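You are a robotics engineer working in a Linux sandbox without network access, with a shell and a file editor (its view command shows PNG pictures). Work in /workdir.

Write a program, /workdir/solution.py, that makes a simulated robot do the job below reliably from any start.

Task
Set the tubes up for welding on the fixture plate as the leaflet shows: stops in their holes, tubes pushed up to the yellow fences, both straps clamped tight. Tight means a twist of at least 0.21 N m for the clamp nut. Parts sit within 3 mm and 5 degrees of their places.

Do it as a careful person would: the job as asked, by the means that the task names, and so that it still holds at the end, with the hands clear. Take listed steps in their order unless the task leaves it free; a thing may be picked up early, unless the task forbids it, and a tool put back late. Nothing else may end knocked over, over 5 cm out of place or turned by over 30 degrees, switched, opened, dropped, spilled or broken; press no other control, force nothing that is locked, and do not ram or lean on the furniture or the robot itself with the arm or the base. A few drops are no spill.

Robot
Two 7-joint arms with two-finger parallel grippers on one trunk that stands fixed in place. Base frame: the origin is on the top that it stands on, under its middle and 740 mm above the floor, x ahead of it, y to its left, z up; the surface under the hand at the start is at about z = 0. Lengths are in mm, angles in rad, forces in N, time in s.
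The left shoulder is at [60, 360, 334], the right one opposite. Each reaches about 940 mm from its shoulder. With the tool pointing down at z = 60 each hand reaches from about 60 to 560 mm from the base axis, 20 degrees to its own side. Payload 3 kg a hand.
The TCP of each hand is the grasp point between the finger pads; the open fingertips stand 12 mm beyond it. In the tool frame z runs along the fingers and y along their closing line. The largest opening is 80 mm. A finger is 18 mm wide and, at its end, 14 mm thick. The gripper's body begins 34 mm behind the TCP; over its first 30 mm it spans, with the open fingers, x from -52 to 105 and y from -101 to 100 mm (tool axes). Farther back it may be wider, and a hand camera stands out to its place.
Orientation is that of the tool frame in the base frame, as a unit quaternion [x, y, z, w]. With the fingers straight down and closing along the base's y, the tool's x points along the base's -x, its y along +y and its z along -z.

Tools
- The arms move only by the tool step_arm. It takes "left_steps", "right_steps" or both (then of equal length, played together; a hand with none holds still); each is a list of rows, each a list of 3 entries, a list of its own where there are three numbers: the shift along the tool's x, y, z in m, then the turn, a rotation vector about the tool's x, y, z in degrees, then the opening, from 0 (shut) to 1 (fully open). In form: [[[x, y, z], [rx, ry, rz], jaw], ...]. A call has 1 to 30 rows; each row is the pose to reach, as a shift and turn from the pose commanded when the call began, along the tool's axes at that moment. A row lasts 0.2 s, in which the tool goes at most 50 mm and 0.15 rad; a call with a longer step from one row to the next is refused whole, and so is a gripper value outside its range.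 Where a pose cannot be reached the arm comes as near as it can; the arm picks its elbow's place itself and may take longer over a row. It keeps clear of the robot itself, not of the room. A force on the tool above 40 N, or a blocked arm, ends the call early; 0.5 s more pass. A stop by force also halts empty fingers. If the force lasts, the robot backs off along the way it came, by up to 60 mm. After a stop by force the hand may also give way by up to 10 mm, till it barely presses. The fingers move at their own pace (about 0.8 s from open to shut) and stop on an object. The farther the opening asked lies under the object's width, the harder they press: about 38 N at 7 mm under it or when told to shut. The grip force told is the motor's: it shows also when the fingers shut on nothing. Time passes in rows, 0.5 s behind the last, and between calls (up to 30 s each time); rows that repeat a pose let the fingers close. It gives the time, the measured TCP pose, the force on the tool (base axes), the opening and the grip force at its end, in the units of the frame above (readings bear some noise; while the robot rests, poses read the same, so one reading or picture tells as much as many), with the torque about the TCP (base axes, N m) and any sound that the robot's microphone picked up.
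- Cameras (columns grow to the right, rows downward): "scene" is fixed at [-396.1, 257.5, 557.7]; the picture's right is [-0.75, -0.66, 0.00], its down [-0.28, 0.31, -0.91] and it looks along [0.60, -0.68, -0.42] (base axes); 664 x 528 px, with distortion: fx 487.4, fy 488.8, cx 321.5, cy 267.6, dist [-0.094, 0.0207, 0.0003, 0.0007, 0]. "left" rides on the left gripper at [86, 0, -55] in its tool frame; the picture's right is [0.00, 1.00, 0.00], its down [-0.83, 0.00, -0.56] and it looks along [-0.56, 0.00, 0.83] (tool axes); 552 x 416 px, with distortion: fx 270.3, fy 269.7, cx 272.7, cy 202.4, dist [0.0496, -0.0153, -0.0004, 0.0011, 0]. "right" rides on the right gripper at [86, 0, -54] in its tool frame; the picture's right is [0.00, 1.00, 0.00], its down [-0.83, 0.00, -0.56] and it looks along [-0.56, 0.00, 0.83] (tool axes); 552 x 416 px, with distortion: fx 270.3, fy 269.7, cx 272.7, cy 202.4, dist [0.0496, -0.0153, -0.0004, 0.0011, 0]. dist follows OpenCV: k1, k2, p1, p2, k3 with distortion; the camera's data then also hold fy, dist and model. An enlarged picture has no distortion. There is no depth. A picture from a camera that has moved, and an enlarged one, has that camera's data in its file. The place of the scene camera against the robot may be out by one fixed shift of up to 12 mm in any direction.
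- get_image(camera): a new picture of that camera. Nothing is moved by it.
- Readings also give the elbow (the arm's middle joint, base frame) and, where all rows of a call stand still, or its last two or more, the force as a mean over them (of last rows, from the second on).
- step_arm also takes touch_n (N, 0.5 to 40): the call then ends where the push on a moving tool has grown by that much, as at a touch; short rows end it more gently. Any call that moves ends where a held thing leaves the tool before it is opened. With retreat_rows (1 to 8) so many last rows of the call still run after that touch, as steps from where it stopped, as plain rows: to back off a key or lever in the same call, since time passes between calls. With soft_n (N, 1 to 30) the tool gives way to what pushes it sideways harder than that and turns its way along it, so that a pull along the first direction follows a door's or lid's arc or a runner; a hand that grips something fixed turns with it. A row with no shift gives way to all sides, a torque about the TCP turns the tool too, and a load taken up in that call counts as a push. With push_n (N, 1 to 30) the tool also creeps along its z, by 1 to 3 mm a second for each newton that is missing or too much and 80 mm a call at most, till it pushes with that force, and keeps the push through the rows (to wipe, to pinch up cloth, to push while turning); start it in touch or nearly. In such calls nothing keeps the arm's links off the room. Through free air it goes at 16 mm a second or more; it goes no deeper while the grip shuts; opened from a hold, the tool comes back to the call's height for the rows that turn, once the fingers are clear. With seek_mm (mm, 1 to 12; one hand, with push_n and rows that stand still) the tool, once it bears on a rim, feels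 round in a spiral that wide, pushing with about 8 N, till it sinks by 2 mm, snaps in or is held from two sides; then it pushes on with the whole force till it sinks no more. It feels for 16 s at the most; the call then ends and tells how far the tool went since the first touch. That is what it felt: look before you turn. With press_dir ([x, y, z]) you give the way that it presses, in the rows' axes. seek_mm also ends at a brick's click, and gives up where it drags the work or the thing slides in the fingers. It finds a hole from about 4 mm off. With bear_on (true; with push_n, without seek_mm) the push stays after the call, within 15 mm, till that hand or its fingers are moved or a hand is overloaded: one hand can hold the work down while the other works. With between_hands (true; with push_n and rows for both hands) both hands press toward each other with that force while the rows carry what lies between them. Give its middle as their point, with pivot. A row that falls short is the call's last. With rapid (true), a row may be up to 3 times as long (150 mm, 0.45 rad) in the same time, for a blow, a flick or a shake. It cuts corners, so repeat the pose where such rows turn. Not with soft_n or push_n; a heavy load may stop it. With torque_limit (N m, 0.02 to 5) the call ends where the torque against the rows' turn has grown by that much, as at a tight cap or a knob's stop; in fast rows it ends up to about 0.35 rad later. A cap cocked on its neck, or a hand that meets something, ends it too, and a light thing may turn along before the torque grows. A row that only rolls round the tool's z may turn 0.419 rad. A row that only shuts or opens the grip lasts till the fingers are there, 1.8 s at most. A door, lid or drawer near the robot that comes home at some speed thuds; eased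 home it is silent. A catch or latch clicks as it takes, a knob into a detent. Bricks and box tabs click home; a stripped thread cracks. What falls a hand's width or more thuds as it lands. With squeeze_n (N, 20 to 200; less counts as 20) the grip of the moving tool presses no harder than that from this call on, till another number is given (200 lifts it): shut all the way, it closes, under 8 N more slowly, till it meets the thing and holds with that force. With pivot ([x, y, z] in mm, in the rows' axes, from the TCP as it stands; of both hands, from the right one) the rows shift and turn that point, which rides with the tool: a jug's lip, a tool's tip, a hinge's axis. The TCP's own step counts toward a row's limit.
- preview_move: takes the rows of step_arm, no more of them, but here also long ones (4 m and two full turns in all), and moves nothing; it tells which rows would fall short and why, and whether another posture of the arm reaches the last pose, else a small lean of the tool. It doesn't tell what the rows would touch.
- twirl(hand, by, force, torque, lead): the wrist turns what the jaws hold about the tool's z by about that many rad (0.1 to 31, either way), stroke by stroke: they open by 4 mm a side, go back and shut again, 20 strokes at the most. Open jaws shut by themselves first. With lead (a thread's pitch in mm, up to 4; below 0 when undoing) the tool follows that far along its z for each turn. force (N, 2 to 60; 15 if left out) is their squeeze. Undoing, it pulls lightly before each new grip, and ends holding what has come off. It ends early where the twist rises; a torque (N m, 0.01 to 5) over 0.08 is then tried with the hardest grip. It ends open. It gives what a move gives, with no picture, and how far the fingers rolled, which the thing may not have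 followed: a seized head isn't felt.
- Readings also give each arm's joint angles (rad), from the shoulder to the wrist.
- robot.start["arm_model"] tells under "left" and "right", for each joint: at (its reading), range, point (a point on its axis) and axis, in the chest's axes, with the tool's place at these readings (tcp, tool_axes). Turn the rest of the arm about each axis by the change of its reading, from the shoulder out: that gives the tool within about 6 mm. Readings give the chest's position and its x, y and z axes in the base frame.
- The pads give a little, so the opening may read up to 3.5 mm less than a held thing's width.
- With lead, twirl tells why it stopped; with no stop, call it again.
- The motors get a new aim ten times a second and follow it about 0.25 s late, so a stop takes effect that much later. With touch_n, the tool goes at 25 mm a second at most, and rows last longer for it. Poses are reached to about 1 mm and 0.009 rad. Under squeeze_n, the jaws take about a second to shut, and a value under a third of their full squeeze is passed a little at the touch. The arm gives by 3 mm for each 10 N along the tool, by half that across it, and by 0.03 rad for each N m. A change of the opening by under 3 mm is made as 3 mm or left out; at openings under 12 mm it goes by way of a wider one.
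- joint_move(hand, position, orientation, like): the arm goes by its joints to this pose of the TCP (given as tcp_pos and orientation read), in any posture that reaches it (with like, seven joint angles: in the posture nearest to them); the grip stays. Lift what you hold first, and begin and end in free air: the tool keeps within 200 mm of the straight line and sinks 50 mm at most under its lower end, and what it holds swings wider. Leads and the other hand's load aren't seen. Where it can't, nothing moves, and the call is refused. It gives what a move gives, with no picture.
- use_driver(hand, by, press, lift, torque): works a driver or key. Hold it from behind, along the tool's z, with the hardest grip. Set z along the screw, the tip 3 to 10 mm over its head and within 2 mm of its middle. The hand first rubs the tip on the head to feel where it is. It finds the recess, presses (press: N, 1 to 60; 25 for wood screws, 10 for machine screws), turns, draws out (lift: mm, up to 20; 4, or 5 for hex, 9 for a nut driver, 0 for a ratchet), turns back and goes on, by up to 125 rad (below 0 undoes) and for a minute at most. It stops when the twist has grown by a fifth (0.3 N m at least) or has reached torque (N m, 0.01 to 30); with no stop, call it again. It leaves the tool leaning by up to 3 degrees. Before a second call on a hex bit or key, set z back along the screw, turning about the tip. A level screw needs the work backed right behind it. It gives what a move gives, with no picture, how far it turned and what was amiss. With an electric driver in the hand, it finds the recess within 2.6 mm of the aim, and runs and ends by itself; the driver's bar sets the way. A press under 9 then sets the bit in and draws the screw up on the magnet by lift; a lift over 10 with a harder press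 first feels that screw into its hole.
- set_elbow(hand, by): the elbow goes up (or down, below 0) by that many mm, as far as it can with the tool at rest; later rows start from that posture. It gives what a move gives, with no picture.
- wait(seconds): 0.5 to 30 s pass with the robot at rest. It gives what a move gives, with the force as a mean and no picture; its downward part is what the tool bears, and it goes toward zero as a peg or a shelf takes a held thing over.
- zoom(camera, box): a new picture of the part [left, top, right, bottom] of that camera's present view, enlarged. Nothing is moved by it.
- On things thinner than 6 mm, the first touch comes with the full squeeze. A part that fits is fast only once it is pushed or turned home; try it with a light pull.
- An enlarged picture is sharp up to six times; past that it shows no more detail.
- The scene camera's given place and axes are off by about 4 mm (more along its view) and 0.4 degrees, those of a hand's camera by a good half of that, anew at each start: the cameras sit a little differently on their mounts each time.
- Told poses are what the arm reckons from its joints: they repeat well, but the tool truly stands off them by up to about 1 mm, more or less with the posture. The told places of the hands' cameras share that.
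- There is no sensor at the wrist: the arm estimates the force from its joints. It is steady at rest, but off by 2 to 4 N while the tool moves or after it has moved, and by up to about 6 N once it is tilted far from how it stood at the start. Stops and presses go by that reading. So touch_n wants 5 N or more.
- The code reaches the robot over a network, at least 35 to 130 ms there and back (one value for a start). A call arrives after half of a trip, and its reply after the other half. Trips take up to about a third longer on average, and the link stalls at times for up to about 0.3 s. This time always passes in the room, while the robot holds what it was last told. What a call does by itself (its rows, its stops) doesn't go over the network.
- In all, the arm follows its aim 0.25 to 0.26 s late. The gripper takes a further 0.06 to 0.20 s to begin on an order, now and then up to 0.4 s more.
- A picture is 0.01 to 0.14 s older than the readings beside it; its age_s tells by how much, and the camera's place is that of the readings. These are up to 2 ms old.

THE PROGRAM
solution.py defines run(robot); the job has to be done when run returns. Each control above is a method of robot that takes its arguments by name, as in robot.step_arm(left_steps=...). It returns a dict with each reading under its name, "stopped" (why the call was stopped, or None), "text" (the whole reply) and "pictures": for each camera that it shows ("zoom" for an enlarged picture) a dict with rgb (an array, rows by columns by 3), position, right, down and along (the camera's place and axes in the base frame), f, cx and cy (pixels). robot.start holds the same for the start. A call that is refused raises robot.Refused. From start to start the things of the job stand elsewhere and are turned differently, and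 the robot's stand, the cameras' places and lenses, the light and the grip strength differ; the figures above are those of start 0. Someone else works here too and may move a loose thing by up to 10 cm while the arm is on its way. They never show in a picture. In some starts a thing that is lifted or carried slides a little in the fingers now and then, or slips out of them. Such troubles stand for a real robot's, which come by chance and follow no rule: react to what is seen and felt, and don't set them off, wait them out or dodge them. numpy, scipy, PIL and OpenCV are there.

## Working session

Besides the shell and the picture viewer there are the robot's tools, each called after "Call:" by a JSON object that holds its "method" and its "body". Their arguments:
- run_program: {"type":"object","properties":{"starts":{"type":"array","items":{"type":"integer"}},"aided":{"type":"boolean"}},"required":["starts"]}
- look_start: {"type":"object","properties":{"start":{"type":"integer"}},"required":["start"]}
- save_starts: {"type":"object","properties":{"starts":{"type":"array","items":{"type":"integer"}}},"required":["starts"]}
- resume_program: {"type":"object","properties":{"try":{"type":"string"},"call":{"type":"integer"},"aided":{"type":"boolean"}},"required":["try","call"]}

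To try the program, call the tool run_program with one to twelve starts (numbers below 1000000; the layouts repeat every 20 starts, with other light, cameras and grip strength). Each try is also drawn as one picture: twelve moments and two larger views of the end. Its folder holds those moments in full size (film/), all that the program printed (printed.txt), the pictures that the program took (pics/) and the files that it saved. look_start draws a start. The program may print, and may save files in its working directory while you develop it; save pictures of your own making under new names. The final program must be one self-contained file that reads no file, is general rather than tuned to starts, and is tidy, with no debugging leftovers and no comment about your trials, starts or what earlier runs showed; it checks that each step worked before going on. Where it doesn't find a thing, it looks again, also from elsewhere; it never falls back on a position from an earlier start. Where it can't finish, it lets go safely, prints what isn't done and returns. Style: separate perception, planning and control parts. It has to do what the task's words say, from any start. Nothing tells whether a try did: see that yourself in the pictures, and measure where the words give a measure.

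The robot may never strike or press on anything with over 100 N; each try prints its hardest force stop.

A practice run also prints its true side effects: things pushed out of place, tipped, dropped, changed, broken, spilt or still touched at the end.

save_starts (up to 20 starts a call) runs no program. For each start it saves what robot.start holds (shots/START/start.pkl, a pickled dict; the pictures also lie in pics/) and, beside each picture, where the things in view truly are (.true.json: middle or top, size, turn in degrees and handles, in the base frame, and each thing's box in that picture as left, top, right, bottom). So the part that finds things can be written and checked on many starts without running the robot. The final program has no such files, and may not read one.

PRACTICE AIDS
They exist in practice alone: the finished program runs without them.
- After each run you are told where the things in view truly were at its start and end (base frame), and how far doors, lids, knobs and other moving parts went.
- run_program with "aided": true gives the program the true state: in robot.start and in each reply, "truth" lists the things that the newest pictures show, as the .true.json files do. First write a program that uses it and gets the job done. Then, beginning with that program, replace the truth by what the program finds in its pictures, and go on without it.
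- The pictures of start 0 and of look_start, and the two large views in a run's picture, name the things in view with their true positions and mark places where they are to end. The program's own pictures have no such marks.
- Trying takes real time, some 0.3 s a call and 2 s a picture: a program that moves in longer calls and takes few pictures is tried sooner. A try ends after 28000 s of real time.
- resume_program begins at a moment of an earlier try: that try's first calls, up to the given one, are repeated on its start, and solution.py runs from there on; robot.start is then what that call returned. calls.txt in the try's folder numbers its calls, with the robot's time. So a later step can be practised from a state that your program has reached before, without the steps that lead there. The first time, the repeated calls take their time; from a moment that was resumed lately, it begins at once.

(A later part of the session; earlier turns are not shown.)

```bash
cd /workdir && cat src/50_handling.py
```

```text
# ======================================================================================
# Planning: grips, and the hand's ways to them
# ======================================================================================

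PAD_MIDDLE = 3.0         # beyond the TCP
LEAST_ROOM = 1.2
EASY_ROOM = 6.0
CRAMPED = 5.0            # the cost from which a stroke is likely to knock something
DRAG_OPENING = 40.0
DRAG_LENGTHS = (15, 25, 37, 50, 65, 80, 100, 120, 150)
LAG = 5.0                # by which a dragged or swept part may stay behind
STEEPEST = np.cos(np.radians(67))
RIGHTING = ((-36, -5), (-33, -7), (-40, -5), (56, 5), (53, 7), (61, 5))      # slant, offset
PLAYS = (16.0, 10.0, 6.0)                        # by which the jaws may be wider than a part
EXITS = ((55, 0), (32, 30), (40, 0), (9, 48))    # first up, then back along the fingers
TUCK = ((-3.4, 19.5, 4), (0.5, 19.5, 4), (0.7, 19, 0), (0, 17, 0))      # along, height, slant


@dataclass
class Grip:
    tool: Pose               # in the part's frame
    cost: float


@dataclass
class Station:
    """A working pose of the tool, and the straight way to it from a hovering pose."""
    way: list
    opening: float
    postures: np.ndarray     # at the hovering pose
    costs: np.ndarray        # of each posture
    label: object = None

    @property
    def cost(self):
        return self.costs.min()

    @property
    def tool(self):
        return self.way[-1]

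    def moved(self, motion):
        return [motion @ pose for pose in self.way]


@dataclass
class Transfer:
    part: Part
    grip: Grip
    pick: Station
    place: Station

    @property
    def cost(self):
        return self.grip.cost + self.pick.cost + self.place.cost


@dataclass
class Stroke:
    """A part is pushed or dragged; the way is hover, start, end and the way back up."""
    part: Part
    station: Station
    target: Pose
    is_drag: bool = False

    @property
    def cost(self):
        return self.station.cost


@dataclass
class Raking:
    """A round part is swept out with the end of a tube, which is picked up for that."""
    rake: Transfer
    stroke: Stroke

    @property
    def part(self):
        return self.stroke.part


def cheapest(plans):
    return min(filter(None, plans), key=lambda plan: plan.cost, default=None)


def pad_pose(point, yaw, pitch):
    """The tool pose that has the middle of the pads at the point."""
    return Pose(point, tool_axes(yaw, pitch)) @ Pose((0, 0, -PAD_MIDDLE))


def lowest_tip(pitch):
    """How far the fingertips reach below the middle of the pads."""
    return 9 * (np.cos(pitch) + abs(np.sin(pitch)))


NUT_GRIP = Pose((0, 0, 11.5), tool_axes(0))      # so high that the fingertips clear the strap
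RAKE_SLANT = np.radians(30)
RAKE_GRIP = Grip(pad_pose((18, 0, lowest_tip(RAKE_SLANT) - 4.5), 0, RAKE_SLANT), 0.0)
RAKE_TIP = LONG_TUBE.half * (-1, 0, -1)


def stop_grips(roughly):
    """From above, at a slant that stands a lying stop up, from the side, and end on."""
    for degrees, (rise, cost) in itertools.product((0, 15, -15, 28, -25, -32, 40, 48),
                                                   ((3, 0), (7, 0.8), (10, 2))):
        yield Grip(pad_pose((0, 0, rise), 0, np.radians(degrees)), cost + abs(degrees) / 25)
    for (degrees, aside), rise in itertools.product(RIGHTING, (7, 10)):
        yield Grip(pad_pose((aside, 0, rise), 0, np.radians(degrees)), rise / 3)
    spots = ((3, 0), (3, -4), (7, 0)) if roughly else [(3, 0)]
    for degrees, (rise, along) in itertools.product((90, -90, 70, -70, 110, -110, 135), spots):
        yield Grip(pad_pose((np.sign(degrees) * rise, 0, along), 0, np.radians(degrees)),
                   1 + abs(abs(degrees) - 90) / 25 + (rise - along) / 3)
    if roughly:
        end_on = Pose((0, 0, -PIN_LENGTH / 2), turn_about(0, np.pi / 2))
        for yaw, aside, degrees in itertools.product((0, np.pi), (0, 4, -4), (0, 30)):
            yield Grip(end_on @ pad_pose((aside, 0, 3), yaw, np.radians(degrees)),
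                       4 + abs(aside) / 4 + degrees / 25)


def nut_grips(roughly):
    pitches = np.radians((0, 18, -18, 35, 50) if roughly else [0])
    for gap, pitch in itertools.product((2, 4), pitches):
        yield Grip(pad_pose((0, 0, lowest_tip(pitch) + gap - NUT.half[2]), 0, pitch),
                   gap / 2 - 1 + 3 * abs(pitch))


def bar_grips(kind):
    depths = ((10, 0),) if kind is STRAP else ((17, 0), (12, 0.8), (8, 2))
    farthest = 40 if kind is LONG_TUBE else 36
    for (depth, cost), offset, degrees in itertools.product(
            depths, (-farthest, -24, -12, 0, 12, 24, farthest), (0, 15, -15, 30)):
        pitch = np.radians(degrees)
        end_unseen = kind is SHORT_TUBE and offset + kind.half[0] > CAMERA_PLACE[0] - 6
        yield Grip(pad_pose((offset, 0, kind.half[2] - depth + lowest_tip(pitch)), 0, pitch),
                   cost + (offset / 20) ** 2 + abs(degrees) / 12 + end_unseen)


@lru_cache(None)
def grips_of(kind, roughly=False):
    """The ways to hold a part, the best first; more will do if it is only to be set aside."""
    grips = (stop_grips(roughly) if kind is STOP else nut_grips(roughly) if kind is NUT
             else bar_grips(kind))
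    palm, solids = as_balls(PALM_POINTS), Part(kind, Pose()).solids
    return sorted((grip for grip in grips if load_clearance([grip.tool], palm, solids)[0] > 5),
                  key=lambda grip: grip.cost)


def is_steep(tool):
    return -tool.R[2, 2] > STEEPEST and abs(tool.R[2, 1]) < 0.2


def between(poses, spacing):
    """Poses along the straight lines through the given ones."""
    out = [poses[0]]
    for a, b in zip(poses, poses[1:]):
        twist = a.twist_to(b)
        count = int(np.linalg.norm(twist[:3]) / spacing) + 1
        out += [a.nudged(twist * (k + 1) / count) for k in range(count)]
    return out


def load_clearance(tools, load, solids):
    return clearance(carried(load, np.array([t.p for t in tools]),
                             np.array([t.R for t in tools])), solids)


def ways_to(tool, opening, solids, load, rise=0.0):
    """Free ways from a hovering pose to the tool pose; what is held comes down the last bit."""
    for up, back in EXITS:
        above = tool.shifted(max(up, rise) * UP)
        way = [above @ Pose((0, 0, -back)), above, tool] if back else [above, tool]
        path = between(way, 7)
        room = hand_clearance(path, opening, solids)
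        if room[0] < 10 or room.min() < LEAST_ROOM:
            continue
        if hand_clearance(path, opening, ROBOT_SOLIDS).min() < 0:
            continue
        if len(load):
            room = load_clearance(between(way[:-1], 7), load, solids + ROBOT_SOLIDS[1:])
            if room[0] < 4 or room.min() < 2:
                continue
        yield way


def pushed(bar, line, spot):
    """Where a bar ends that is pushed up to a line, squarely or at one spot near an end."""
    near, far = sorted(line.inverse()(bar.ends), key=lambda end: abs(end[0] - (spot or 0)))
    along = (near[0] + far[0]) / 2
    pivot = far + 0.2 * (near - far)
    slope = 0.0 if spot is None else pivot[1] / (pivot[0] - spot)
    return line @ Pose((along, slope * (along - (spot or 0)), 0), rot_z(slope))


def tucking(tool, held, plate):
    """Tool poses on the way down to the given one, with a short tube in the fingers.

    Its far end goes in first and is put against the far tube; then the near end follows.
    """
    edge = Pose(tool(held.pose.p), plate.R) @ Pose(SHORT_TUBE.half * (1, 0, -1))
    on_plate = edge.shifted((plate.p[2] - edge.p[2]) * UP)
    return [on_plate @ Pose((along, 0, height), rot_y(np.radians(degrees))) @ edge.inverse() @ tool
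            for along, height, degrees in TUCK]


def posture_costs(joints, room):
    return 0.6 * awkwardness(joints) + 2.0 * (1 - np.minimum(room, 30) / 30) ** 2


class Planner:
    """Finds grips and ways for the jobs of the hand among the things of a scene."""

    def __init__(self, scene, failed=()):
        self.scene = scene
        self.failed = list(failed)   # tool poses that did not work out

    def doubt(self, tool):
        return sum(4.0 for other in self.failed if np.linalg.norm(other.p - tool.p) < 12
                   and np.trace(other.R.T @ tool.R) > 2.9)

    def station(self, options, width, solids, load=NO_LOAD, rise=0.0, worst=np.inf):
        """The best of the options (tool pose, cost, label) for jaws round a part that wide."""
        options = [o for o in options if is_steep(o[0])]
        if options:
            outside = hand_clearance([o[0] for o in options], width + PLAYS[-1], ROBOT_SOLIDS)
            options = [o for o, room in zip(options, outside) if room >= 0]
        ranked = []
        for narrowness, play in enumerate(PLAYS):
            if not options:
                break
            tools = [o[0] for o in options]
            room = hand_clearance(tools, width + play, solids)
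            beside = hand_clearance([t.shifted(4.5 * UP) for t in tools], width + play, solids)
            for (tool, cost, label), a, b in zip(options, room, beside):
                if a >= LEAST_ROOM:
                    cost += 0.4 * narrowness + 0.6 * max(EASY_ROOM - b, 0) + self.doubt(tool)
                    ranked.append((cost, tool, width + play, label))
            options = [o for o, b in zip(options, beside) if b < EASY_ROOM]
        best, tried = None, set()
        for cost, tool, opening, label in sorted(ranked, key=lambda r: r[0]):
            if cost >= (min(best.cost - 0.3, worst) if best else worst):
                break
            if id(tool) in tried or not len(postures_along([tool], solids)[0]):
                tried.add(id(tool))
                continue
            for detour, way in enumerate(ways_to(tool, opening, solids, load, rise)):
                tried.add(id(tool))
                joints, room = postures_along(between(way, 30), solids + ROBOT_SOLIDS)
                if len(joints):
                    costs = cost + 0.2 * detour + posture_costs(joints, room)
                    if best is None or costs.min() < best.cost:
                        best = Station(way, opening, joints, costs, label)
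                    break
        return best if best and best.cost < worst else None

    def picking(self, part, grip, worst=np.inf, askew=False):
        """Jaws that come askew to a lying stop turn it as they shut."""
        load = Part(part.kind, grip.inverse()).balls
        poses = [(Pose(part.pose.p, rot_z(angle) @ part.pose.R), 5 * abs(angle))
                 for angle in ((0.2, -0.2, 0.4, -0.4) if askew else [0])]
        options = [(pose @ turn @ grip, cost, None)
                   for pose, cost in poses for turn in part.kind.turns]
        return self.station(options, span(part.kind, grip) + 8 * askew, self.scene.solids(part),
                            load, 0.0, worst)

    def placing(self, part, grip, targets, worst=np.inf):
        """Targets are pairs of a pose for the part and its cost; the label is the pose taken."""
        load = Part(part.kind, grip.inverse()).balls
        options = [(target @ turn @ grip, cost, target @ turn)
                   for target, cost in targets for turn in part.kind.turns]
        return self.station(options, span(part.kind, grip), self.scene.solids(part),
                            load, 30.0, worst)

    def transfer(self, parts, targets, roughly=False, askew=False):
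        """The best way to bring one of the parts to one of the targets in a single grip."""
        best = None
        for grip in grips_of(parts[0].kind, roughly):
            worst = best.cost - 0.3 - grip.cost if best else np.inf
            if worst <= 0:
                break
            picks = [(part, self.picking(part, grip.tool, worst, askew)) for part in parts]
            picks = [(part, pick) for part, pick in picks if pick]
            if picks:
                part, pick = min(picks, key=lambda pair: pair[1].cost)
                place = self.placing(part, grip.tool, targets, worst - pick.cost)
                if place:
                    best = Transfer(part, grip, pick, place)
        return best

    def turning(self, nut):
        """The station at a nut's seat from which the hand can roll the farthest."""
        solids, found = self.scene.solids(nut), []
        for turn in NUT.turns[::2]:
            tool = self.scene.plate @ nut.seat @ turn @ NUT_GRIP
            station = self.station([(tool, 0.0, None)], NUT.width, solids, rise=30)
            if station:
                few, way = np.argsort(station.costs)[:4], between(station.way, 30)
                joints = station.postures[few]
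                for last, tool in zip(way, way[1:]):
                    joints = follow(joints, last, tool)
                spans = [np.ptp(roll_range(q, station.opening, self.scene.furniture))
                         for q in joints]
                found.append(replace(station, postures=station.postures[few],
                                     costs=station.costs[few] + 6 / np.clip(spans, 0.1, 3.3)))
        return min(found, key=lambda station: station.cost, default=None)

    def viewing(self, point, distance, yaws, pitches, solids):
        """The best station from which the camera looks at a point; early options are preferred."""
        best = None
        for (i, yaw), (j, pitch) in itertools.product(enumerate(yaws), enumerate(pitches)):
            cost = 0.7 * i + 0.5 * j
            if best and cost >= best.cost:
                continue
            axes = tool_axes(np.radians(yaw), np.radians(pitch))
            look = axes @ CAMERA_ALONG
            tool = Pose(point - distance * look - axes @ CAMERA_PLACE, axes)
            if hand_clearance([tool], FULL_OPENING, solids + ROBOT_SOLIDS)[0] < 25:
                continue
            joints, room = postures_along([tool], solids + ROBOT_SOLIDS)
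            costs = cost + posture_costs(joints, room)
            if len(joints) and (best is None or costs.min() < best.cost):
                best = Station([tool], FULL_OPENING, joints, costs)
        return best

    def stroking(self, part, target, options, opening, load=NO_LOAD):
        """The best of the options (tool pose at the start, cost) to move a part in a line."""
        motion = target.p - part.pose.p
        others = self.scene.solids(part)
        best = None
        for start, cost in sorted(options, key=lambda option: option[1]):
            if best and cost > best.cost - 0.3:
                break
            end = start.shifted(motion)
            if (hand_clearance([start, end], opening, others).min() < 2
                    or hand_clearance([start, end], opening, ROBOT_SOLIDS).min() < 0
                    or hand_clearance([start.shifted(2 * UP)], opening, part.solids)[0] < 1.5):
                continue
            for up, back in EXITS[:2]:
                before, after, away = start.shifted(up * UP), end.shifted(up * UP), Pose(-back * UP)
                way = [before @ away, before, start, end, after, after @ away]
                path = between(way, 7)
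                room = hand_clearance(path, opening, others).min()
                if len(load):
                    room = min(room, load_clearance(path, load, others + ROBOT_BASES).min())
                if room < 2 or hand_clearance(path, opening, ROBOT_SOLIDS).min() < 0:
                    continue
                joints, free = postures_along(between(way, 30), others + ROBOT_SOLIDS)
                costs = (cost + 0.6 * max(EASY_ROOM - room, 0) + self.doubt(start)
                         + posture_costs(joints, free))
                if len(joints) and (best is None or costs.min() < best.cost):
                    best = Station(way, opening, joints, costs)
                break
        return best and Stroke(part, best, target)

    def shoving(self, part, axis, travel, spots=None, opening=0.0):
        """The fingers push a bar along its axis 0 or 1; early spots on its face are preferred."""
        half, sign = part.kind.half, np.sign(travel)
        if spots is None:
            spots = half[0] * np.array([0, .18, -.18, .36, -.36, .55, -.55]) if axis else (0, 3, -3)
        way, across = sign * part.pose.R[:, axis], part.pose.R[:, 1 - axis]
        heading, options = np.arctan2(way[1], way[0]), []
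        tips = finger_points(opening)
        for quarter, degrees, height in itertools.product(
                range(0, 4, 2 if opening else 1), (0, 15, -15, 30, -30, 45, 55), (7, 14)):
            axes = tool_axes(heading + quarter * np.pi / 2, np.radians(degrees))
            points = tips @ axes.T
            lowest = points[:, 2].min()
            front = (points[points[:, 2] < lowest + 2 * half[2] - height] @ way).max()
            for (rank, spot), gap in itertools.product(enumerate(spots), (9, 4)):
                p = (part.pose.p + spot * across - (half[axis] + front + gap) * way
                     + (height - half[2] - lowest) * UP)
                cost = 0.3 * rank + abs(degrees) / 20 + (height > 7) * 0.4 + (gap < 9) * 1.0
                options.append((Pose(p, axes), cost, gap))
        best = cheapest(self.stroking(part, part.pose.shifted((abs(travel) + gap) * way),
                                      [o[:2] for o in options if o[2] == gap], opening)
                        for gap in (9, 4))
        return best and replace(best, target=part.pose.shifted(abs(travel) * way))

    def backing(self, tube):
        """A push that brings the near tube toward its stops, but not against either of them.

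        Spread fingers push in its middle; where one end is well ahead, shut ones push the other.
        """
        gaps, plate = self.scene.gaps_at_stops(tube), self.scene.plate
        slope = (gaps[0] - gaps[1]) / (STOP_SEATS[0].p[1] - STOP_SEATS[1].p[1])
        is_even = gaps.min() > 0.2 * np.ptp(gaps) + 0.2
        pushes = [(0, 66), (20, 66), (-20, 66), (0, 36)] if is_even else []
        pushes += [(np.copysign(spot, slope), 0) for spot in (118, 125)]
        planner = Planner(self.scene.without([tube]), self.failed)
        for spot, opening in pushes:
            gap = gaps.mean() + slope * spot + abs(slope) * (opening / 2 + FINGER_THICKNESS)
            travel = gap - (0.0 if opening else 0.1 * max(gaps.min(), 0))
            square = Part(LONG_TUBE, plate @ BACKED_UP.shifted((gap, 0, 0)))
            stroke = travel > 0.2 and planner.shoving(square, 1, travel, [spot], opening)
            if stroke:
                target = pushed(tube, stroke.target, None if opening else spot)
                return Stroke(tube, stroke.station, target)
        return None

    def can_pick(self, part, easily=True):
        """Whether one of the best grips fits with room to spare, or else any grip at all."""
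        kind, solids = part.kind, self.scene.solids(part)
        play, room, worst, few = (PLAYS[1], EASY_ROOM, 4, 8) if easily else (PLAYS[2], 2.5, 9, None)
        grips = [(grip.tool, [t for t in (part.pose @ turn @ grip.tool for turn in kind.turns)
                              if is_steep(t) and t.R[2, 2] < -0.8])
                 for grip in grips_of(kind, not easily)]
        for grip, tools in [pair for pair in grips if pair[1]][:few]:
            raised = [tool.shifted(4.5 * UP) for tool in tools]
            if (hand_clearance(raised, span(kind, grip) + play, solids).max() >= room
                    and self.picking(part, grip, worst)):
                return True
        return False

    def can_seat(self, kind, seat):
        return any(self.placing(Part(kind, seat), grip.tool, [(self.scene.plate @ seat, 0.0)])
                   for grip in grips_of(kind))

    def escapes(self, part, lengths, ways, easily=True):
        """Straight, free moves that end where the part can be picked, as ways and lengths."""
        others = self.scene.solids(part)[1:] + ROBOT_BASES
        least = np.minimum(clearances(part.balls[None], others)[0] - 0.5, 8.0 if easily else 3.0)
        planner = Planner(self.scene.without([part]))
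        for length, way in itertools.product(lengths, ways):
            swept = part.balls + np.linspace(0, length, 8)[1:, None, None] * np.r_[way, 0]
            ends = [Part(part.kind, part.pose.shifted(way * far)) for far in (length - LAG, length)]
            if ((clearances(swept, others) >= least).all() and ends[1].pose.p[0] > 30
                    and self.scene.is_on_plate(part) == self.scene.is_on_plate(ends[1])
                    and all(planner.can_pick(end, easily) for end in ends)):
                yield way, length

    def drawing(self, part, shift):
        """The fingertips press on a part's top and draw it along; on a bar they are spread."""
        is_round, middle = part.kind.is_round, part.pose.p
        top = Pose((*middle[:2], part.top), rot_z(part.heading))
        spots = ((0, 0), (4, 0), (-4, 0), (0, 4), (0, -4)) if is_round else (
            (0, 0), (15, 0), (0, 5), (0, -5))
        options = [(top @ turn @ pad_pose((x, y, lowest_tip(pitch)), np.pi / 2, pitch),
                    abs(pitch) * 3 + abs(x) / 15 + abs(y) / 2)
                   for turn in part.kind.turns[::2 if is_round else 1] for x, y in spots
                   for pitch in np.radians((0, 15, -15, 30, -30, -38, 42))]
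        stroke = self.stroking(part, part.pose.shifted(shift), options,
                               0.0 if is_round else DRAG_OPENING)
        return stroke and replace(stroke, is_drag=True)

    def closing_up(self, bar, travel):
        """Moves a bar sideways up to something firm; by its top if it is cramped behind it."""
        stroke = self.shoving(bar, 1, travel)
        if stroke and stroke.cost < CRAMPED:
            return stroke
        return self.drawing(bar, (travel + np.copysign(LAG, travel)) * bar.pose.R[:, 1])

    def dragging(self, part):
        """Draws a part to where it can be gripped; a stop only on its side, and lengthwise."""
        degrees = (90, -90, 60, -60, 120, -120, 30, -30, 150, -150, 0, 180)
        if part.kind is STOP:
            degrees = (0, 180, 20, -20, 160, -160) if part.is_lying else ()
        ways = rot_z(part.heading + np.radians(degrees))[..., 0]
        return first(self.drawing(part, way * length)
                     for easily in ((True, False) if part.kind.is_round else [True])
                     for way, length in self.escapes(part, DRAG_LENGTHS, ways, easily))

    def sweeping(self, part):
        """A stroke with the low end of a held tube, for a round part out of the hand's reach."""
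        grip = RAKE_GRIP.tool
        load, tip = Part(LONG_TUBE, grip.inverse()).balls, grip.inverse()(RAKE_TIP)
        ways = [way for way in circle(24) if way[0] > -0.1 or part.pose.p[0] > 300]
        for way, length in self.escapes(part, (45, 70, 95, 120, 150), ways):
            options = []
            for side, overlap, skew, degrees, gap in itertools.product(
                    (1, -1), range(-8, 21, 4), (0, 12, -12), (0, 5, -5, -10), (8, 4)):
                face = rot_z(np.radians(skew)) @ way
                yaw = np.arctan2(face[1], face[0]) - side * np.pi / 2
                axes = tool_axes(yaw, np.radians(degrees))
                behind = ((part.pose.p - part.balls[:, :3]) @ face).max() + part.kind.half[0]
                point = (part.pose.p - (behind + gap + LONG_TUBE.half[1]) * face
                         + overlap * side * np.cross(UP, face))
                tool = Pose((*point[:2], part.bottom + 4) - axes @ tip, axes)
                if load_clearance([tool], load, self.scene.solids() + ROBOT_BASES)[0] > 2:
                    cost = abs(overlap - 8) / 3 + abs(skew) / 12 + abs(degrees) / 10 + (gap < 8)
                    options.append((tool, cost))
            target = part.pose.shifted(way * (length + 8))
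            stroke = self.stroking(part, target, options, LONG_TUBE.width, load)
            if stroke:
                return stroke
        return None

    def raking(self, part):
        """The sweep with a long tube, which is then put back where it lay."""
        for tube in self.scene.loose(LONG_TUBE):
            pick = self.picking(tube, RAKE_GRIP.tool)
            if pick:
                put_back = replace(pick, label=pick.tool @ RAKE_GRIP.tool.inverse())
                stroke = self.sweeping(part)
                return stroke and Raking(Transfer(tube, RAKE_GRIP, pick, put_back), stroke)
        return None

    def toppling(self, strap):
        """A rising push that lays a strap flat which stands on its edge."""
        length, width, thickness = STRAP.size
        axes = rot_z(strap.pose.yaw)
        standing = Part(replace(STRAP, size=(length, thickness, width)), Pose(strap.pose.p, axes))
        planner, options = Planner(self.scene.without([strap]), self.failed), []
        for side in (1, -1):
            fallen = strap.turned(axes).pose.shifted(side * (width + thickness) / 2 * axes[:, 1])
            room = clearance(Part(STRAP, fallen).balls[None], planner.scene.solids()[1:])[0]
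            stroke = planner.shoving(standing, 1, side * 15)
            if stroke:
                stroke.station.way[3] = stroke.station.way[3].shifted(18 * UP)
                options.append((stroke.cost - min(room, 20) / 5,
                                Stroke(strap, stroke.station, fallen)))
        return min(options, key=lambda option: option[0])[1] if options else None

    def free_places(self, part, count=6):
        """Poses on the bare bench at which a part can be set down, with their costs."""
        kind, solids = part.kind, self.scene.solids(part)[1:] + ROBOT_SOLIDS
        turns = [rot_z(0), ACROSS] if not kind.is_round else [np.eye(3)]
        lift = (self.scene.floor + resting_height(kind)) * UP
        poses = [Pose(p + lift, turn) for p in self.scene.bare for turn in turns]
        balls = np.array([Part(kind, pose).balls for pose in poses])
        room = np.minimum(clearance(balls, solids), balls[..., 0].min(1))
        headroom = clearance(np.array([[(*pose.p[:2], 160, 90)] for pose in poses]), solids)
        middle = self.scene.plate((-50, -110, 0))
        costs = (np.array([np.linalg.norm(pose.p - middle) for pose in poses]) / 200
                 + (FAR - room) / 15 + (FAR - headroom) / 40)
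        chosen = []
        for k in np.argsort(costs):
            if len(chosen) < count and room[k] > 25 and headroom[k] > 20 and all(
                    np.linalg.norm(poses[k].p - poses[j].p) > 45 for j in chosen):
                chosen.append(k)
        return [(poses[k], costs[k] - costs[chosen[0]]) for k in chosen]

    def lying_places(self, part):
        """Free places for a stop on its side, turned so that it can be stood up from there."""
        planner = Planner(self.scene.without([part]))
        lowered = (STOP.half[0] - resting_height(STOP)) * UP
        grips = [pad_pose((aside, 0, 7), 0, np.radians(degrees))
                 for degrees, aside in RIGHTING[::3]]
        places = [(Pose(pose.p + lowered, lying_axes(heading)), cost)
                  for pose, cost in self.free_places(part, 4)
                  for heading in np.arange(8) * np.pi / 4]
        return [(pose, cost) for pose, cost in places
                if any(planner.picking(Part(STOP, pose), grip, 5.0) for grip in grips)]

    def resting_places(self, part):
        """Lists of free places for a part; a stop is rather stood up than laid down."""
        yield self.free_places(part)
        if part.kind is STOP:
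            yield self.lying_places(part)

    def freeing(self, part, depth=2):
        """The next errand that helps a part out into the open."""
        if part.kind is STRAP and not part.is_upright:
            return self.toppling(part)
        transfer = first(self.transfer([part], places, True, askew)
                         for askew in sorted({False, part.is_lying})
                         for places in self.resting_places(part))
        if transfer or not depth:
            return transfer
        near = sorted((other for other in self.scene.movable() if other is not part),
                      key=lambda other: other.solids[0].distance(part.balls[:, :3]).min()
                      + 20 * (other.seat is not None))
        removals = [few for count in range(4) for few in itertools.combinations(near[:3], count)]
        removals.append(near[:5])
        for last_resort, removed in itertools.product(range(1 + part.kind.is_round), removals):
            trial = Planner(self.scene.without(removed), self.failed)
            if last_resort:
                errand = (not self.scene.is_on_plate(part) and trial.raking(part)
                          or removed and trial.can_pick(part, easily=False) or trial.dragging(part))
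            else:
                errand = (removed and trial.can_pick(part)
                          or not part.kind.is_round and trial.dragging(part))
            if errand and removed:
                errand = first(self.freeing(other, depth - 1) for other in removed)
            if errand:
                return errand
        return None
```

```bash
cd /workdir && cat src/00_head.py src/20_things.py
```

```text
"""Sets an end panel up for tack welding on the fixture plate, as the leaflet shows.

Parts: geometry, perception, planning, control and the job itself.
Lengths are in mm, angles in rad and forces in N unless a name says otherwise.
"""
import itertools
from dataclasses import dataclass, field, replace
from functools import lru_cache

import cv2
import numpy as np
from scipy.optimize import least_squares
from scipy.sparse.csgraph import dijkstra
from scipy.spatial.transform import Rotation


# ======================================================================================
# The things of the job, and the set-up that the leaflet shows
# ======================================================================================

@dataclass(frozen=True)
class Kind:
    """A sort of part. Its frame is in the middle of its body, x along a bar, z up."""
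    name: str
    size: tuple
    colour: str
    count: int
    is_round: bool = False
    bore: float = 0.0

    @property
    def width(self):
        return self.size[1]

    @property
    def half(self):
        return np.array(self.size) / 2

    @property
    def turns(self):
        """Turns about its z that leave it looking the same."""
        return [Pose(R=r) for r in rot_z(np.arange(0, 6.28, np.pi / (12 if self.is_round else 1)))]


STOP = Kind("stop", (24, 24, 23), "blue", 6, is_round=True)
LONG_TUBE = Kind("long tube", (275, 25, 25), "steel", 2)
SHORT_TUBE = Kind("short tube", (124, 25, 25), "steel", 3)
STRAP = Kind("strap", (170, 22, 12), "red", 2, bore=9.5)
NUT = Kind("nut", (30, 30, 12), "brass", 2, is_round=True, bore=8.6)
KINDS = (STOP, LONG_TUBE, SHORT_TUBE, STRAP, NUT)
PIN_RADIUS, PIN_LENGTH = 7.7, 11.5
STOP_PROFILES = ([(11.7, -11.5), (11.7, 8.5), (10, 11.5)], [(7.3, -23), (7.3, -11.5)])
THREAD_LEAD = 1.25
THREAD_RUN = 7.7         # that a nut goes down from where it meets the thread
NUT_PROFILE = [(14.8, -2), (14.8, 5.3), (14.2, 6)]       # of its knurled disc, above a hub

# The plate's frame is on its top, in the hole next to the corner of the fences.
PLATE_HEIGHT = 20.0
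HOLE_PITCH = 50.0
FENCE = 38.0
STUDS = [(-50.0, 0.0), (-50.0, -150.0)]
STUD_HEIGHT = 48.0
HOLES = np.array([(x, y, 0.0) for x in -HOLE_PITCH * np.arange(4)
                  for y in -HOLE_PITCH * np.arange(6) if (x, y) not in STUDS])
ACROSS = rot_z(np.pi / 2)
STOP_SEATS = [Pose((x, y, 11.5)) for x, y in
              ((-150, 0), (-150, -200), (-50, -50), (-50, -100), (-50, -200), (-50, -250))]
FAR_TUBE_SEAT = Pose((25.5, -99.5, 12.5), ACROSS)
NEAR_TUBE_SEAT = Pose((-123.5, -99.5, 12.5), ACROSS)
SHORT_TUBE_SEATS = [Pose((-49, y, 12.5)) for y in (25.5, -75, -225)]
STRAP_SEATS = [Pose((x, y, 31)) for x, y in STUDS]
NUT_SEATS = [Pose((x, y, 43)) for x, y in STUDS]
BACKED_UP = NEAR_TUBE_SEAT.shifted((-1.6, 0, 0))         # while the short tubes go in
SEATS = {STOP: STOP_SEATS, LONG_TUBE: [FAR_TUBE_SEAT, NEAR_TUBE_SEAT],
         SHORT_TUBE: SHORT_TUBE_SEATS, STRAP: STRAP_SEATS, NUT: NUT_SEATS}

LEAFLET_WIDTH, LEAFLET_LENGTH, LEAFLET_DEPTH, LEAFLET_LEAN = 420.0, 306.0, 193.0, np.radians(30)
BLOCK_HALF, BLOCK_HEIGHT = (48.0, 75.0), 18.0


@dataclass(eq=False)
class Part:
    kind: Kind
    pose: Pose
    seat: Pose = None        # its place on the fixture, once it is there
    done: set = field(default_factory=set)       # the steps that it has been through there

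    def __str__(self):
        return f"the {self.kind.name} at ({self.pose.p[0]:.0f}, {self.pose.p[1]:.0f})"

    @property
    def is_upright(self):
        return self.pose.R[2, 2] > 0.9

    @property
    def is_lying(self):
        """Whether it is a stop on its side."""
        return self.kind is STOP and abs(self.pose.R[2, 2]) < 0.5

    @property
    def heading(self):
        """Of its length."""
        if self.kind.is_round:
            return np.arctan2(*self.pose.R[1::-1, 2]) if self.is_lying else 0.0
        return self.pose.yaw

    @property
    def ends(self):
        return self.pose(np.outer((1, -1), self.kind.half * (1, 0, 0)))

    @property
    def bottom(self):
        return min(solid.bounds()[0][2] for solid in self.solids)

    @property
    def top(self):
        return max(solid.bounds()[1][2] for solid in self.solids)

    def turned(self, axes):
        """The same part with other axes, resting on the same level."""
        other = Part(self.kind, Pose(self.pose.p, axes))
        return Part(self.kind, other.pose.shifted((self.bottom - other.bottom) * UP))

    @property
    def solids(self):
        half = self.kind.half
        body = Solid(self.pose, tuple(half), half[0] if self.kind.is_round else 0.0)
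        if self.kind is not STOP:
            return [body]
        return [body, post(0, 0, PIN_RADIUS, (-half[2] - PIN_LENGTH, -half[2]), self.pose)]

    @property
    def balls(self):
        """Its shape as balls, for checks against solids."""
        x, y, z = self.kind.half
        if self.kind.is_round:
            local = beads((0, 0, 0), (0, 0, -z if self.kind is STOP else 0), x + 1, 2)
        else:
            local = as_balls(box_surface((-x, x), (-y, y), (-z, z), 13))
        return np.c_[self.pose(local[:, :3]), local[:, 3]]


def span(kind, grip):
    """A part's size between the jaws; a stop may be held end on."""
    return kind.size[2] + PIN_LENGTH if abs(grip.R[2, 1]) > 0.7 else kind.width


def resting_height(kind):
    """Of a part's middle above what it stands on."""
    return kind.half[2] + (PIN_LENGTH if kind is STOP else 0)


def lying_axes(heading):
    """A stop on its side, its top end toward the heading."""
    return rot_z(heading) @ rot_y(np.pi / 2)


def fixture_solids(plate):
    outer = FENCE + 20
    return ([block((-178, 60), (-278, 60), (-PLATE_HEIGHT, 0), plate),
             block((FENCE, outer), (-260, outer), (0, 20), plate),
             block((-159, outer), (FENCE, outer), (0, 20), plate)]
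            + [post(x, y, 4, (0, STUD_HEIGHT), plate) for x, y in STUDS]
            + [post(x, y, 6, (20, 21.5), plate) for x, y in
               ((48, 48), (48, -100), (48, -250), (-50, 48), (-150, 48))])


def leaflet_solids(foot, width=LEAFLET_WIDTH):
    """The leaning sheet and its stand; foot is the middle of its lower edge, x into it."""
    across = (-width / 2, width / 2)
    return [block((0, 130), across, (0, LEAFLET_LENGTH), foot @ Pose(R=rot_y(LEAFLET_LEAN))),
            block((0, LEAFLET_DEPTH), across, (0, 4), foot)]


def block_solid(middle):
    return block((-BLOCK_HALF[0], BLOCK_HALF[0]), (-BLOCK_HALF[1], BLOCK_HALF[1]),
                 (0, BLOCK_HEIGHT), middle)


ROBOT_BASES = [s for y in (-360, 360) for s in (
    post(60, y, 76, (0, 330)), block((-100, 65), (y - 98, y + 98), (0, 140)))] + [
    post(0, 0, 30, (0, 1500)), post(0, 0, 56, (0, 75)), block((-130, 80), (-40, 40), (70, 110))]
TABLE = block((-2000, 2000), (-2000, 2000), (-100, 0))


@dataclass
class Scene:
    """What is known of the bench."""
    plate: Pose = None
    furniture: list = field(default_factory=list)
    clutter: list = field(default_factory=list)
    parts: list = field(default_factory=list)
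    bench: tuple = None      # least and greatest x and y of the bench top
    bare: np.ndarray = None  # points of it round which nothing lies

    @property
    def floor(self):
        """The level of the bench top, as the hand camera has it."""
        return self.plate.p[2] - PLATE_HEIGHT

    def solids(self, without=None):
        return ([TABLE] + self.furniture + self.clutter
                + [s for part in self.parts if part is not without for s in part.solids])

    def loose(self, kind=None):
        return [part for part in self.parts if kind in (None, part.kind) and part.seat is None]

    def movable(self):
        """The parts that may be taken out of the way; under a strap or nut all stay in place."""
        straps = list(map(self.seated, STRAP_SEATS))
        free = [strap for strap, seat in zip(straps, NUT_SEATS) if strap and not self.seated(seat)]
        return self.loose() + free if any(straps) else self.parts

    def barring(self, kind, seat):
        """The parts that have to come off again before one goes back into its seat."""
        if kind in (STRAP, NUT) or any(map(self.seated, NUT_SEATS)):
            return []
        tubes = [other for other in SHORT_TUBE_SEATS
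                 if kind is LONG_TUBE or np.linalg.norm(other.p - seat.p) < 30]
        return list(filter(None, map(self.seated, STRAP_SEATS + tubes + [seat])))

    @property
    def is_complete(self):
        return all(sum(part.kind is kind for part in self.parts) == kind.count for kind in KINDS)

    def without(self, parts):
        return replace(self, parts=[part for part in self.parts if part not in parts])

    def seated(self, seat):
        return first(part for part in self.parts if part.seat is seat)

    def reopen(self, part):
        """The steps for a part, and the pushes for the long tubes, are to be taken again."""
        for other in filter(None, (part, *map(self.seated, SEATS[LONG_TUBE]))):
            other.done.clear()

    def unseat(self, part):
        self.reopen(part)
        part.seat = None

    def is_on_plate(self, part):
        return fixture_solids(self.plate)[0].distance(part.pose.p * (1, 1, 0) + 10 * UP) < 0

    def off_seat(self, part, seat):
        """How far a part lies from a seat along and across it, and by how much it is turned."""
        place = self.plate @ seat
        along, across, _ = np.abs(place.inverse()(part.pose.p))
        turn = 0.0 if part.kind.is_round else abs(wrap(part.pose.yaw - place.yaw, np.pi))
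        return along, across, turn

    def gaps_at_stops(self, tube):
        """How far the near tube has to go back at each of its two stops."""
        (x0, y0, _), (x1, y1, _) = self.plate.inverse()(tube.ends)
        return np.array([x0 + (x1 - x0) * (seat.p[1] - y0) / (y1 - y0) - BACKED_UP.p[0]
                         for seat in STOP_SEATS[:2]])
```

```bash
cd /workdir && cat src/60_control.py src/62_hand.py
```

```text
# ======================================================================================
# Control
# ======================================================================================

ROW_TURN = 0.13
MAX_ROWS = 30
TOUCH, FIRM_TOUCH = 8.0, 13.0
SEATED = 2.0             # how far above the end of a way the hand may come to a stand
NUT_OPENING = 42.0
STROKE = 2.6             # that the hand rolls in one go
BINDING_TWIST = 0.42     # N m, that a running nut is not forced beyond
PROOF_TWIST = 0.25       # N m, that a tight nut has to withstand
PECKS = np.vstack([(0, 0, 0), 0.9 * circle(5)[[0, 2, 4, 1, 3]]])


class Arm:
    """One arm: keeps its latest readings and turns wanted poses into calls."""

    def __init__(self, robot, side):
        self.robot, self.side = robot, side
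        self.calibration = Calibration()
        self.read(robot.start)
        self.commanded = self.pose
        self.jaw = min(self.opening / FULL_OPENING, 1.0)

    def read(self, reply):
        name = self.side + "_"
        self.reply = reply
        self.readings = np.array(reply[name + "joint angles"], float)
        self.joints = self.readings + self.calibration.offsets
        axes = Rotation.from_quat(reply[name + "orientation"]).as_matrix()
        self.pose = self.calibration.corrected(Pose(reply[name + "tcp_pos"], axes), self.readings)
        self.opening = float(reply[name + "gripper_width"])

    @property
    def is_blocked(self):
        return "blocked" in (self.reply.get("stopped") or "")

    def rows(self, targets, step):
        """Rows that lead from the commanded pose through the targets in straight lines."""
        rows, last = [], self.commanded
        for target in targets:
            twist = last.twist_to(target)
            count = int(max(np.linalg.norm(twist[:3]) / step,
                            np.linalg.norm(twist[3:]) / ROW_TURN)) + 1
            rows += [last.nudged(twist * (k + 1) / count) for k in range(count)]
            last = target
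        return rows

    def encode(self, poses):
        twists = [self.commanded.twist_to(pose) for pose in poses]
        return {self.side + "_steps": [[(t[:3] / 1000).tolist(), np.degrees(t[3:]).tolist(),
                                        self.jaw] for t in twists]}

    def play(self, poses, **options):
        """Runs the rows; False if they were stopped or fell short."""
        for begin in range(0, len(poses), MAX_ROWS):
            part = poses[begin:begin + MAX_ROWS]
            try:
                self.read(self.robot.step_arm(**self.encode(part), **options))
            except self.robot.Refused as refusal:
                raise Trouble(f"a move was refused ({refusal})") from refusal
            if self.reply["stopped"] or "out of reach" in self.reply["text"]:
                self.commanded = self.pose
                return False
            self.commanded = self.pose if "push_n" in options else part[-1]
        return True

    def move(self, *targets, step=20.0, rest=0, **options):
        """Moves in straight lines, by at most step mm a row, and rests for some rows."""
        rows = self.rows(targets, step)
        return self.play(rows + rows[-1:] * rest, **options)

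    def reaches(self, *targets):
        """Asks the controller whether it could move through the targets."""
        rows = self.rows(targets, 12.0)
        rows = [rows[int(k)] for k in np.linspace(0, len(rows) - 1, min(len(rows), MAX_ROWS))]
        return "fall short" not in self.robot.preview_move(**self.encode(rows))["text"]

    def set_opening(self, opening, **options):
        self.jaw = float(np.clip(opening / FULL_OPENING, 0, 1))
        self.play([self.commanded] * 2, **options)

    def swing_to(self, joints, halvings=4):
        """Goes to a posture by its joints, in shorter legs if a long one is refused.

        False if it is refused even so, or stopped.
        """
        readings = joints - self.calibration.offsets
        told = Postures(readings).tool()
        try:
            self.read(self.robot.joint_move(
                hand=self.side, position=told.p.tolist(), like=readings.tolist(),
                orientation=Rotation.from_matrix(told.R).as_quat().tolist()))
        except self.robot.Refused:
            return halvings > 0 and all(self.swing_to(posture, halvings - 1)
                                        for posture in ((self.joints + joints) / 2, joints))
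        self.commanded = self.pose if self.reply["stopped"] else Postures(joints).tool()
        return not self.reply["stopped"]


class Hand(Arm):
    """The working arm, which moves among things, grips them and carries a camera."""

    def __init__(self, robot):
        super().__init__(robot, "right")
        self.wood = None
        self.held = None             # a part, with its pose in the tool's frame
        self.squeeze = 0.0           # of the latest grasp
        self.way_out = []            # poses that lead back into free air
        self.dead_ends = []          # postures from which the arm could not go on

    def view_of(self, picture):
        if self.wood is None:
            self.wood = wood_chroma(picture)
        return View(picture, self.pose, self.readings, self.opening, self.wood, self.calibration)

    def look(self):
        return self.view_of(self.robot.get_image(camera=self.side)["pictures"][self.side])

    @property
    def load(self):
        return self.held.balls if self.held else NO_LOAD

    def check_hold(self):
        if self.held and self.opening < self.held.kind.width - 6:
            kind, self.held = self.held.kind, None
            raise Trouble(f"the {kind.name} is not in the fingers")

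    def travel(self, station, solids):
        """Goes through free air to the first pose of a station."""
        self.withdraw()
        if not self.held and abs(self.opening - station.opening) > 1.0:
            self.set_opening(station.opening)
        costs = station.costs + 0.5 * joint_distance(station.postures, self.joints)
        for joints in self.dead_ends:
            costs += 3.0 * (np.abs(station.postures - joints)[:, :6].max(1) < 0.4)
        for _ in range(3):
            goal = station.postures[costs.argmin()]
            path = PathFinder(solids, self.opening, self.load, self.joints, goal).find()
            if path and all(map(self.take_leg, path)):
                return
            costs = costs + 3.0 * (joint_distance(station.postures, goal) < 0.5)
        raise Misfit("there is no free path for the arm")

    def take_leg(self, joints):
        """False if the leg is refused. Where the arm meets something, it goes back."""
        before = self.joints
        arrived = self.swing_to(joints)
        self.check_hold()
        if not arrived and self.joints is not before and self.reply["stopped"]:
            reason = self.reply["stopped"]
            self.swing_to(before)
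            raise Trouble(f"the arm met something on its way ({reason})")
        return arrived

    def sink(self, *targets, step, firm_below=np.inf):
        """Goes down through the targets till it touches; if that is low enough, it tries firmly."""
        if self.move(*targets, step=step, rest=1, touch_n=TOUCH):
            return True
        if self.is_blocked or self.pose.p[2] > targets[-1].p[2] + firm_below:
            return False
        return self.move(*(pose for pose in targets[:-1] if pose.p[2] < self.pose.p[2] - 1),
                         targets[-1], step=min(step, 3), rest=1, touch_n=FIRM_TOUCH)

    def descend(self, way, pause=4.0, firm_below=np.inf):
        """Follows a way down, and tells by how much it ended above the last pose."""
        self.way_out = way[-2::-1]
        return self.close_in(way, pause, firm_below)

    def close_in(self, way, pause, firm_below):
        """Pauses shortly before the end of a way, and corrects for how far it is off there."""
        if self.sink(*way[:-1], way[-1].shifted(pause * UP), step=5):
            wanted = way[-1] @ self.pose.inverse() @ self.commanded
            self.sink(wanted.shifted(pause * UP), wanted, step=2.5, firm_below=firm_below)
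        self.check_hold()
        return self.pose.p[2] - way[-1].p[2]

    def peck(self, way, depth):
        """Puts a pin into its hole; from the rim it is lifted and tried a little aside."""
        above, inside = depth + 3.5, depth - 4
        gap = self.descend(way, above, inside)
        for aside in PECKS:
            if inside < gap < above and not self.is_blocked:
                gap = self.close_in([way[-1].shifted(aside)], above, inside)

    def tuck_in(self, way, entry, *further):
        """Follows a way down whose last stretch leads through some poses in light contact."""
        if self.descend([*way[:-1], entry], 9) < SEATED:
            correction = self.commanded @ entry.inverse()
            if self.move(*(correction @ pose for pose in further), step=1.6, touch_n=FIRM_TOUCH):
                self.sink(correction @ way[-1], step=2.5, firm_below=12)

    def creep(self, goal, heading, lever):
        """Closes the last small gap to a pose, so that no point within the lever goes past it."""
        for _ in range(4):
            askew = abs(goal.R[2] @ goal.twist_to(self.pose)[3:])
            missing = (goal.p - self.pose.p) @ heading - lever * askew
            step = min(0.75 * missing, 1.0, (goal.p - self.commanded.p) @ heading + 0.3)
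            if step > 0.18 and missing < 3.5:
                self.move(self.commanded.shifted(step * heading), rest=1)

    def withdraw(self):
        """Goes back into free air the way it came."""
        way, self.way_out = self.way_out, []
        if way:
            sideways = (self.commanded.p - way[0].p) * (1, 1, 0)
            above = Pose(way[0].p + sideways, self.commanded.R)
            if not self.move(above, *way[1:], step=12):
                self.check_hold()
                self.move(above, *way[1:], step=6)
            self.check_hold()

    def grasp(self, kind, pose):
        self.set_opening(0.0)
        self.held, self.squeeze = Part(kind, pose), float(self.reply["right_finger_force"])
        self.check_hold()

    def release(self, opening):
        """Lets go, and tells where the part was."""
        pose, self.held = self.pose @ self.held.pose, None
        self.set_opening(opening)
        return pose

    def bear_down(self, force, *targets, **options):
        """Presses straight down with a force, standing still or moving through the targets."""
        rows = self.rows(targets, 4.0) if targets else [self.commanded] * 3
        for begin in range(0, len(rows), MAX_ROWS):
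            down = (self.commanded.R.T @ -UP).tolist()
            level = (self.commanded.p[2] - rows[begin].p[2]) * UP
            if not self.play([row.shifted(level) for row in rows[begin:begin + MAX_ROWS]],
                             push_n=force, press_dir=down, **options):
                return False
        return True

    def feel_for_stud(self):
        if not self.is_blocked:
            self.bear_down(12, seek_mm=4)

    def roll(self, centre, angle, pace, lead=0.0, **options):
        """Turns about the upright through a point, clockwise from above, by pace rad a row.

        It goes down by the lead for each full turn, and tells how far it has turned.
        """
        if abs(angle) < 0.05:
            return 0.0
        start = Pose(centre, tool_axes(self.commanded.yaw + np.pi))
        turns, before = np.linspace(0, angle, int(abs(angle) / pace) + 2)[1:], self.pose.yaw
        rows = [start @ Pose(turn * lead / (2 * np.pi) * UP, rot_z(turn)) for turn in turns]
        self.play(self.rows([start], 4.0) + rows + rows[-1:], **options)
        return wrap(before - self.pose.yaw - angle / 2) + angle / 2

    def feel_nut(self, way):
        """Touches a nut's top with the shut fingers; tells how far it stands above its seat."""
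        on_top = way[-1].shifted((FINGER_REACH + NUT.half[2] - NUT_GRIP.p[2]) * UP)
        self.set_opening(0.0)
        gap = self.descend([*way[:-1], on_top.shifted(-3 * UP)], THREAD_RUN + 10) - 3
        self.withdraw()
        return gap

    def start_thread(self, solids):
        """Turns the held nut back on the stud's tip, then on; tells how far it has gone down."""
        centre = self.commanded.p - UP
        back, on = 0.9 * roll_range(self.joints, NUT_OPENING + 8, solids)
        back = self.roll(centre, np.clip(on - 3.0, back, 0), 0.15)
        turned = self.roll(centre, min(on - back, 3.0), 0.12, THREAD_LEAD,
                           torque_limit=BINDING_TWIST)
        self.check_hold()
        return turned * THREAD_LEAD / (2 * np.pi)


class Winder:
    """Turns the nut between the open fingers, in strokes that all begin in the same posture."""

    def __init__(self, hand, seat, height, solids):
        self.hand = hand
        self.seat, self.height = seat, height    # of the TCP, at a tight nut and above that
        back, on = roll_range(hand.joints, NUT_OPENING + 6, solids)
        self.span = min(0.8 * (on - back), STROKE)
        if self.span < 0.5:
            raise Misfit("the hand has no room to roll")
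        hand.roll(self.centre, (back + on - self.span) / 2, 0.2)
        self.posture = hand.joints

    @property
    def centre(self):
        return self.seat + max(self.height, 0) * UP

    def take_posture(self):
        """Undoes the drift of the elbow, which would else bring some joint to its end."""
        hand, tool = self.hand, Postures(self.posture).tool()
        joints = follow(self.posture, tool, Pose(self.centre, tool_axes(tool.yaw + np.pi)))[0]
        if np.abs(hand.joints - joints).max() > 0.08:
            hand.take_leg(joints)
        if np.linalg.norm(hand.pose.p - self.centre) > 3.0:
            raise Misfit("the hand does not stay over the nut")

    def stroke(self, pace, **options):
        """Grips, turns, lets go and rolls back; tells how far, and whether the twist stopped it."""
        hand = self.hand
        self.take_posture()
        hand.grasp(NUT, NUT_GRIP.inverse())
        lead = THREAD_LEAD if self.height > 0.3 else 0.0
        turned = hand.roll(self.centre, self.span, pace, lead, **options)
        has_stalled, is_blocked = "torque" in (hand.reply["stopped"] or ""), hand.is_blocked
        hand.release(NUT_OPENING)
        if is_blocked or turned < 0.3 and not has_stalled:
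            raise Misfit("the arm cannot follow the turn")
        self.height -= turned * THREAD_LEAD / (2 * np.pi)
        hand.roll(self.centre, -turned, 0.25)
        return turned, has_stalled

    def run_down(self):
        """Turns the nut till it stalls near its seat, or a full turn farther than it can go."""
        stalls = 0
        while self.height > (1.5 if stalls >= 2 else -THREAD_LEAD):
            if stalls > 5:
                raise Trouble("the nut binds on its stud")
            turned, has_stalled = self.stroke(0.12, torque_limit=BINDING_TWIST)
            stalls = (stalls if turned < 1.0 else 0) + 1 if has_stalled else 0
        self.height = 0.0

    def draw_tight(self):
        """Brisk strokes, in which the pads rattle over the knurls; a weak grip needs more."""
        due = 30 * min(21 / self.hand.squeeze, 1) ** 3
        while due > 0:
            due -= self.stroke(0.4)[0]

    def prove(self):
        if not any(self.stroke(0.12, torque_limit=PROOF_TWIST)[1] for _ in range(6)):
            raise Trouble("the nut does not withstand the twist")


def rest_left_arm(robot):
    arm = Arm(robot, "left")
    raised = arm.pose.shifted((LEFT_HAND_REST[2] - arm.pose.p[2]) * UP)
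    if not arm.move(raised, Pose(LEFT_HAND_REST, arm.pose.R), step=45):
        raise Trouble("the left arm did not get out of the way")
```

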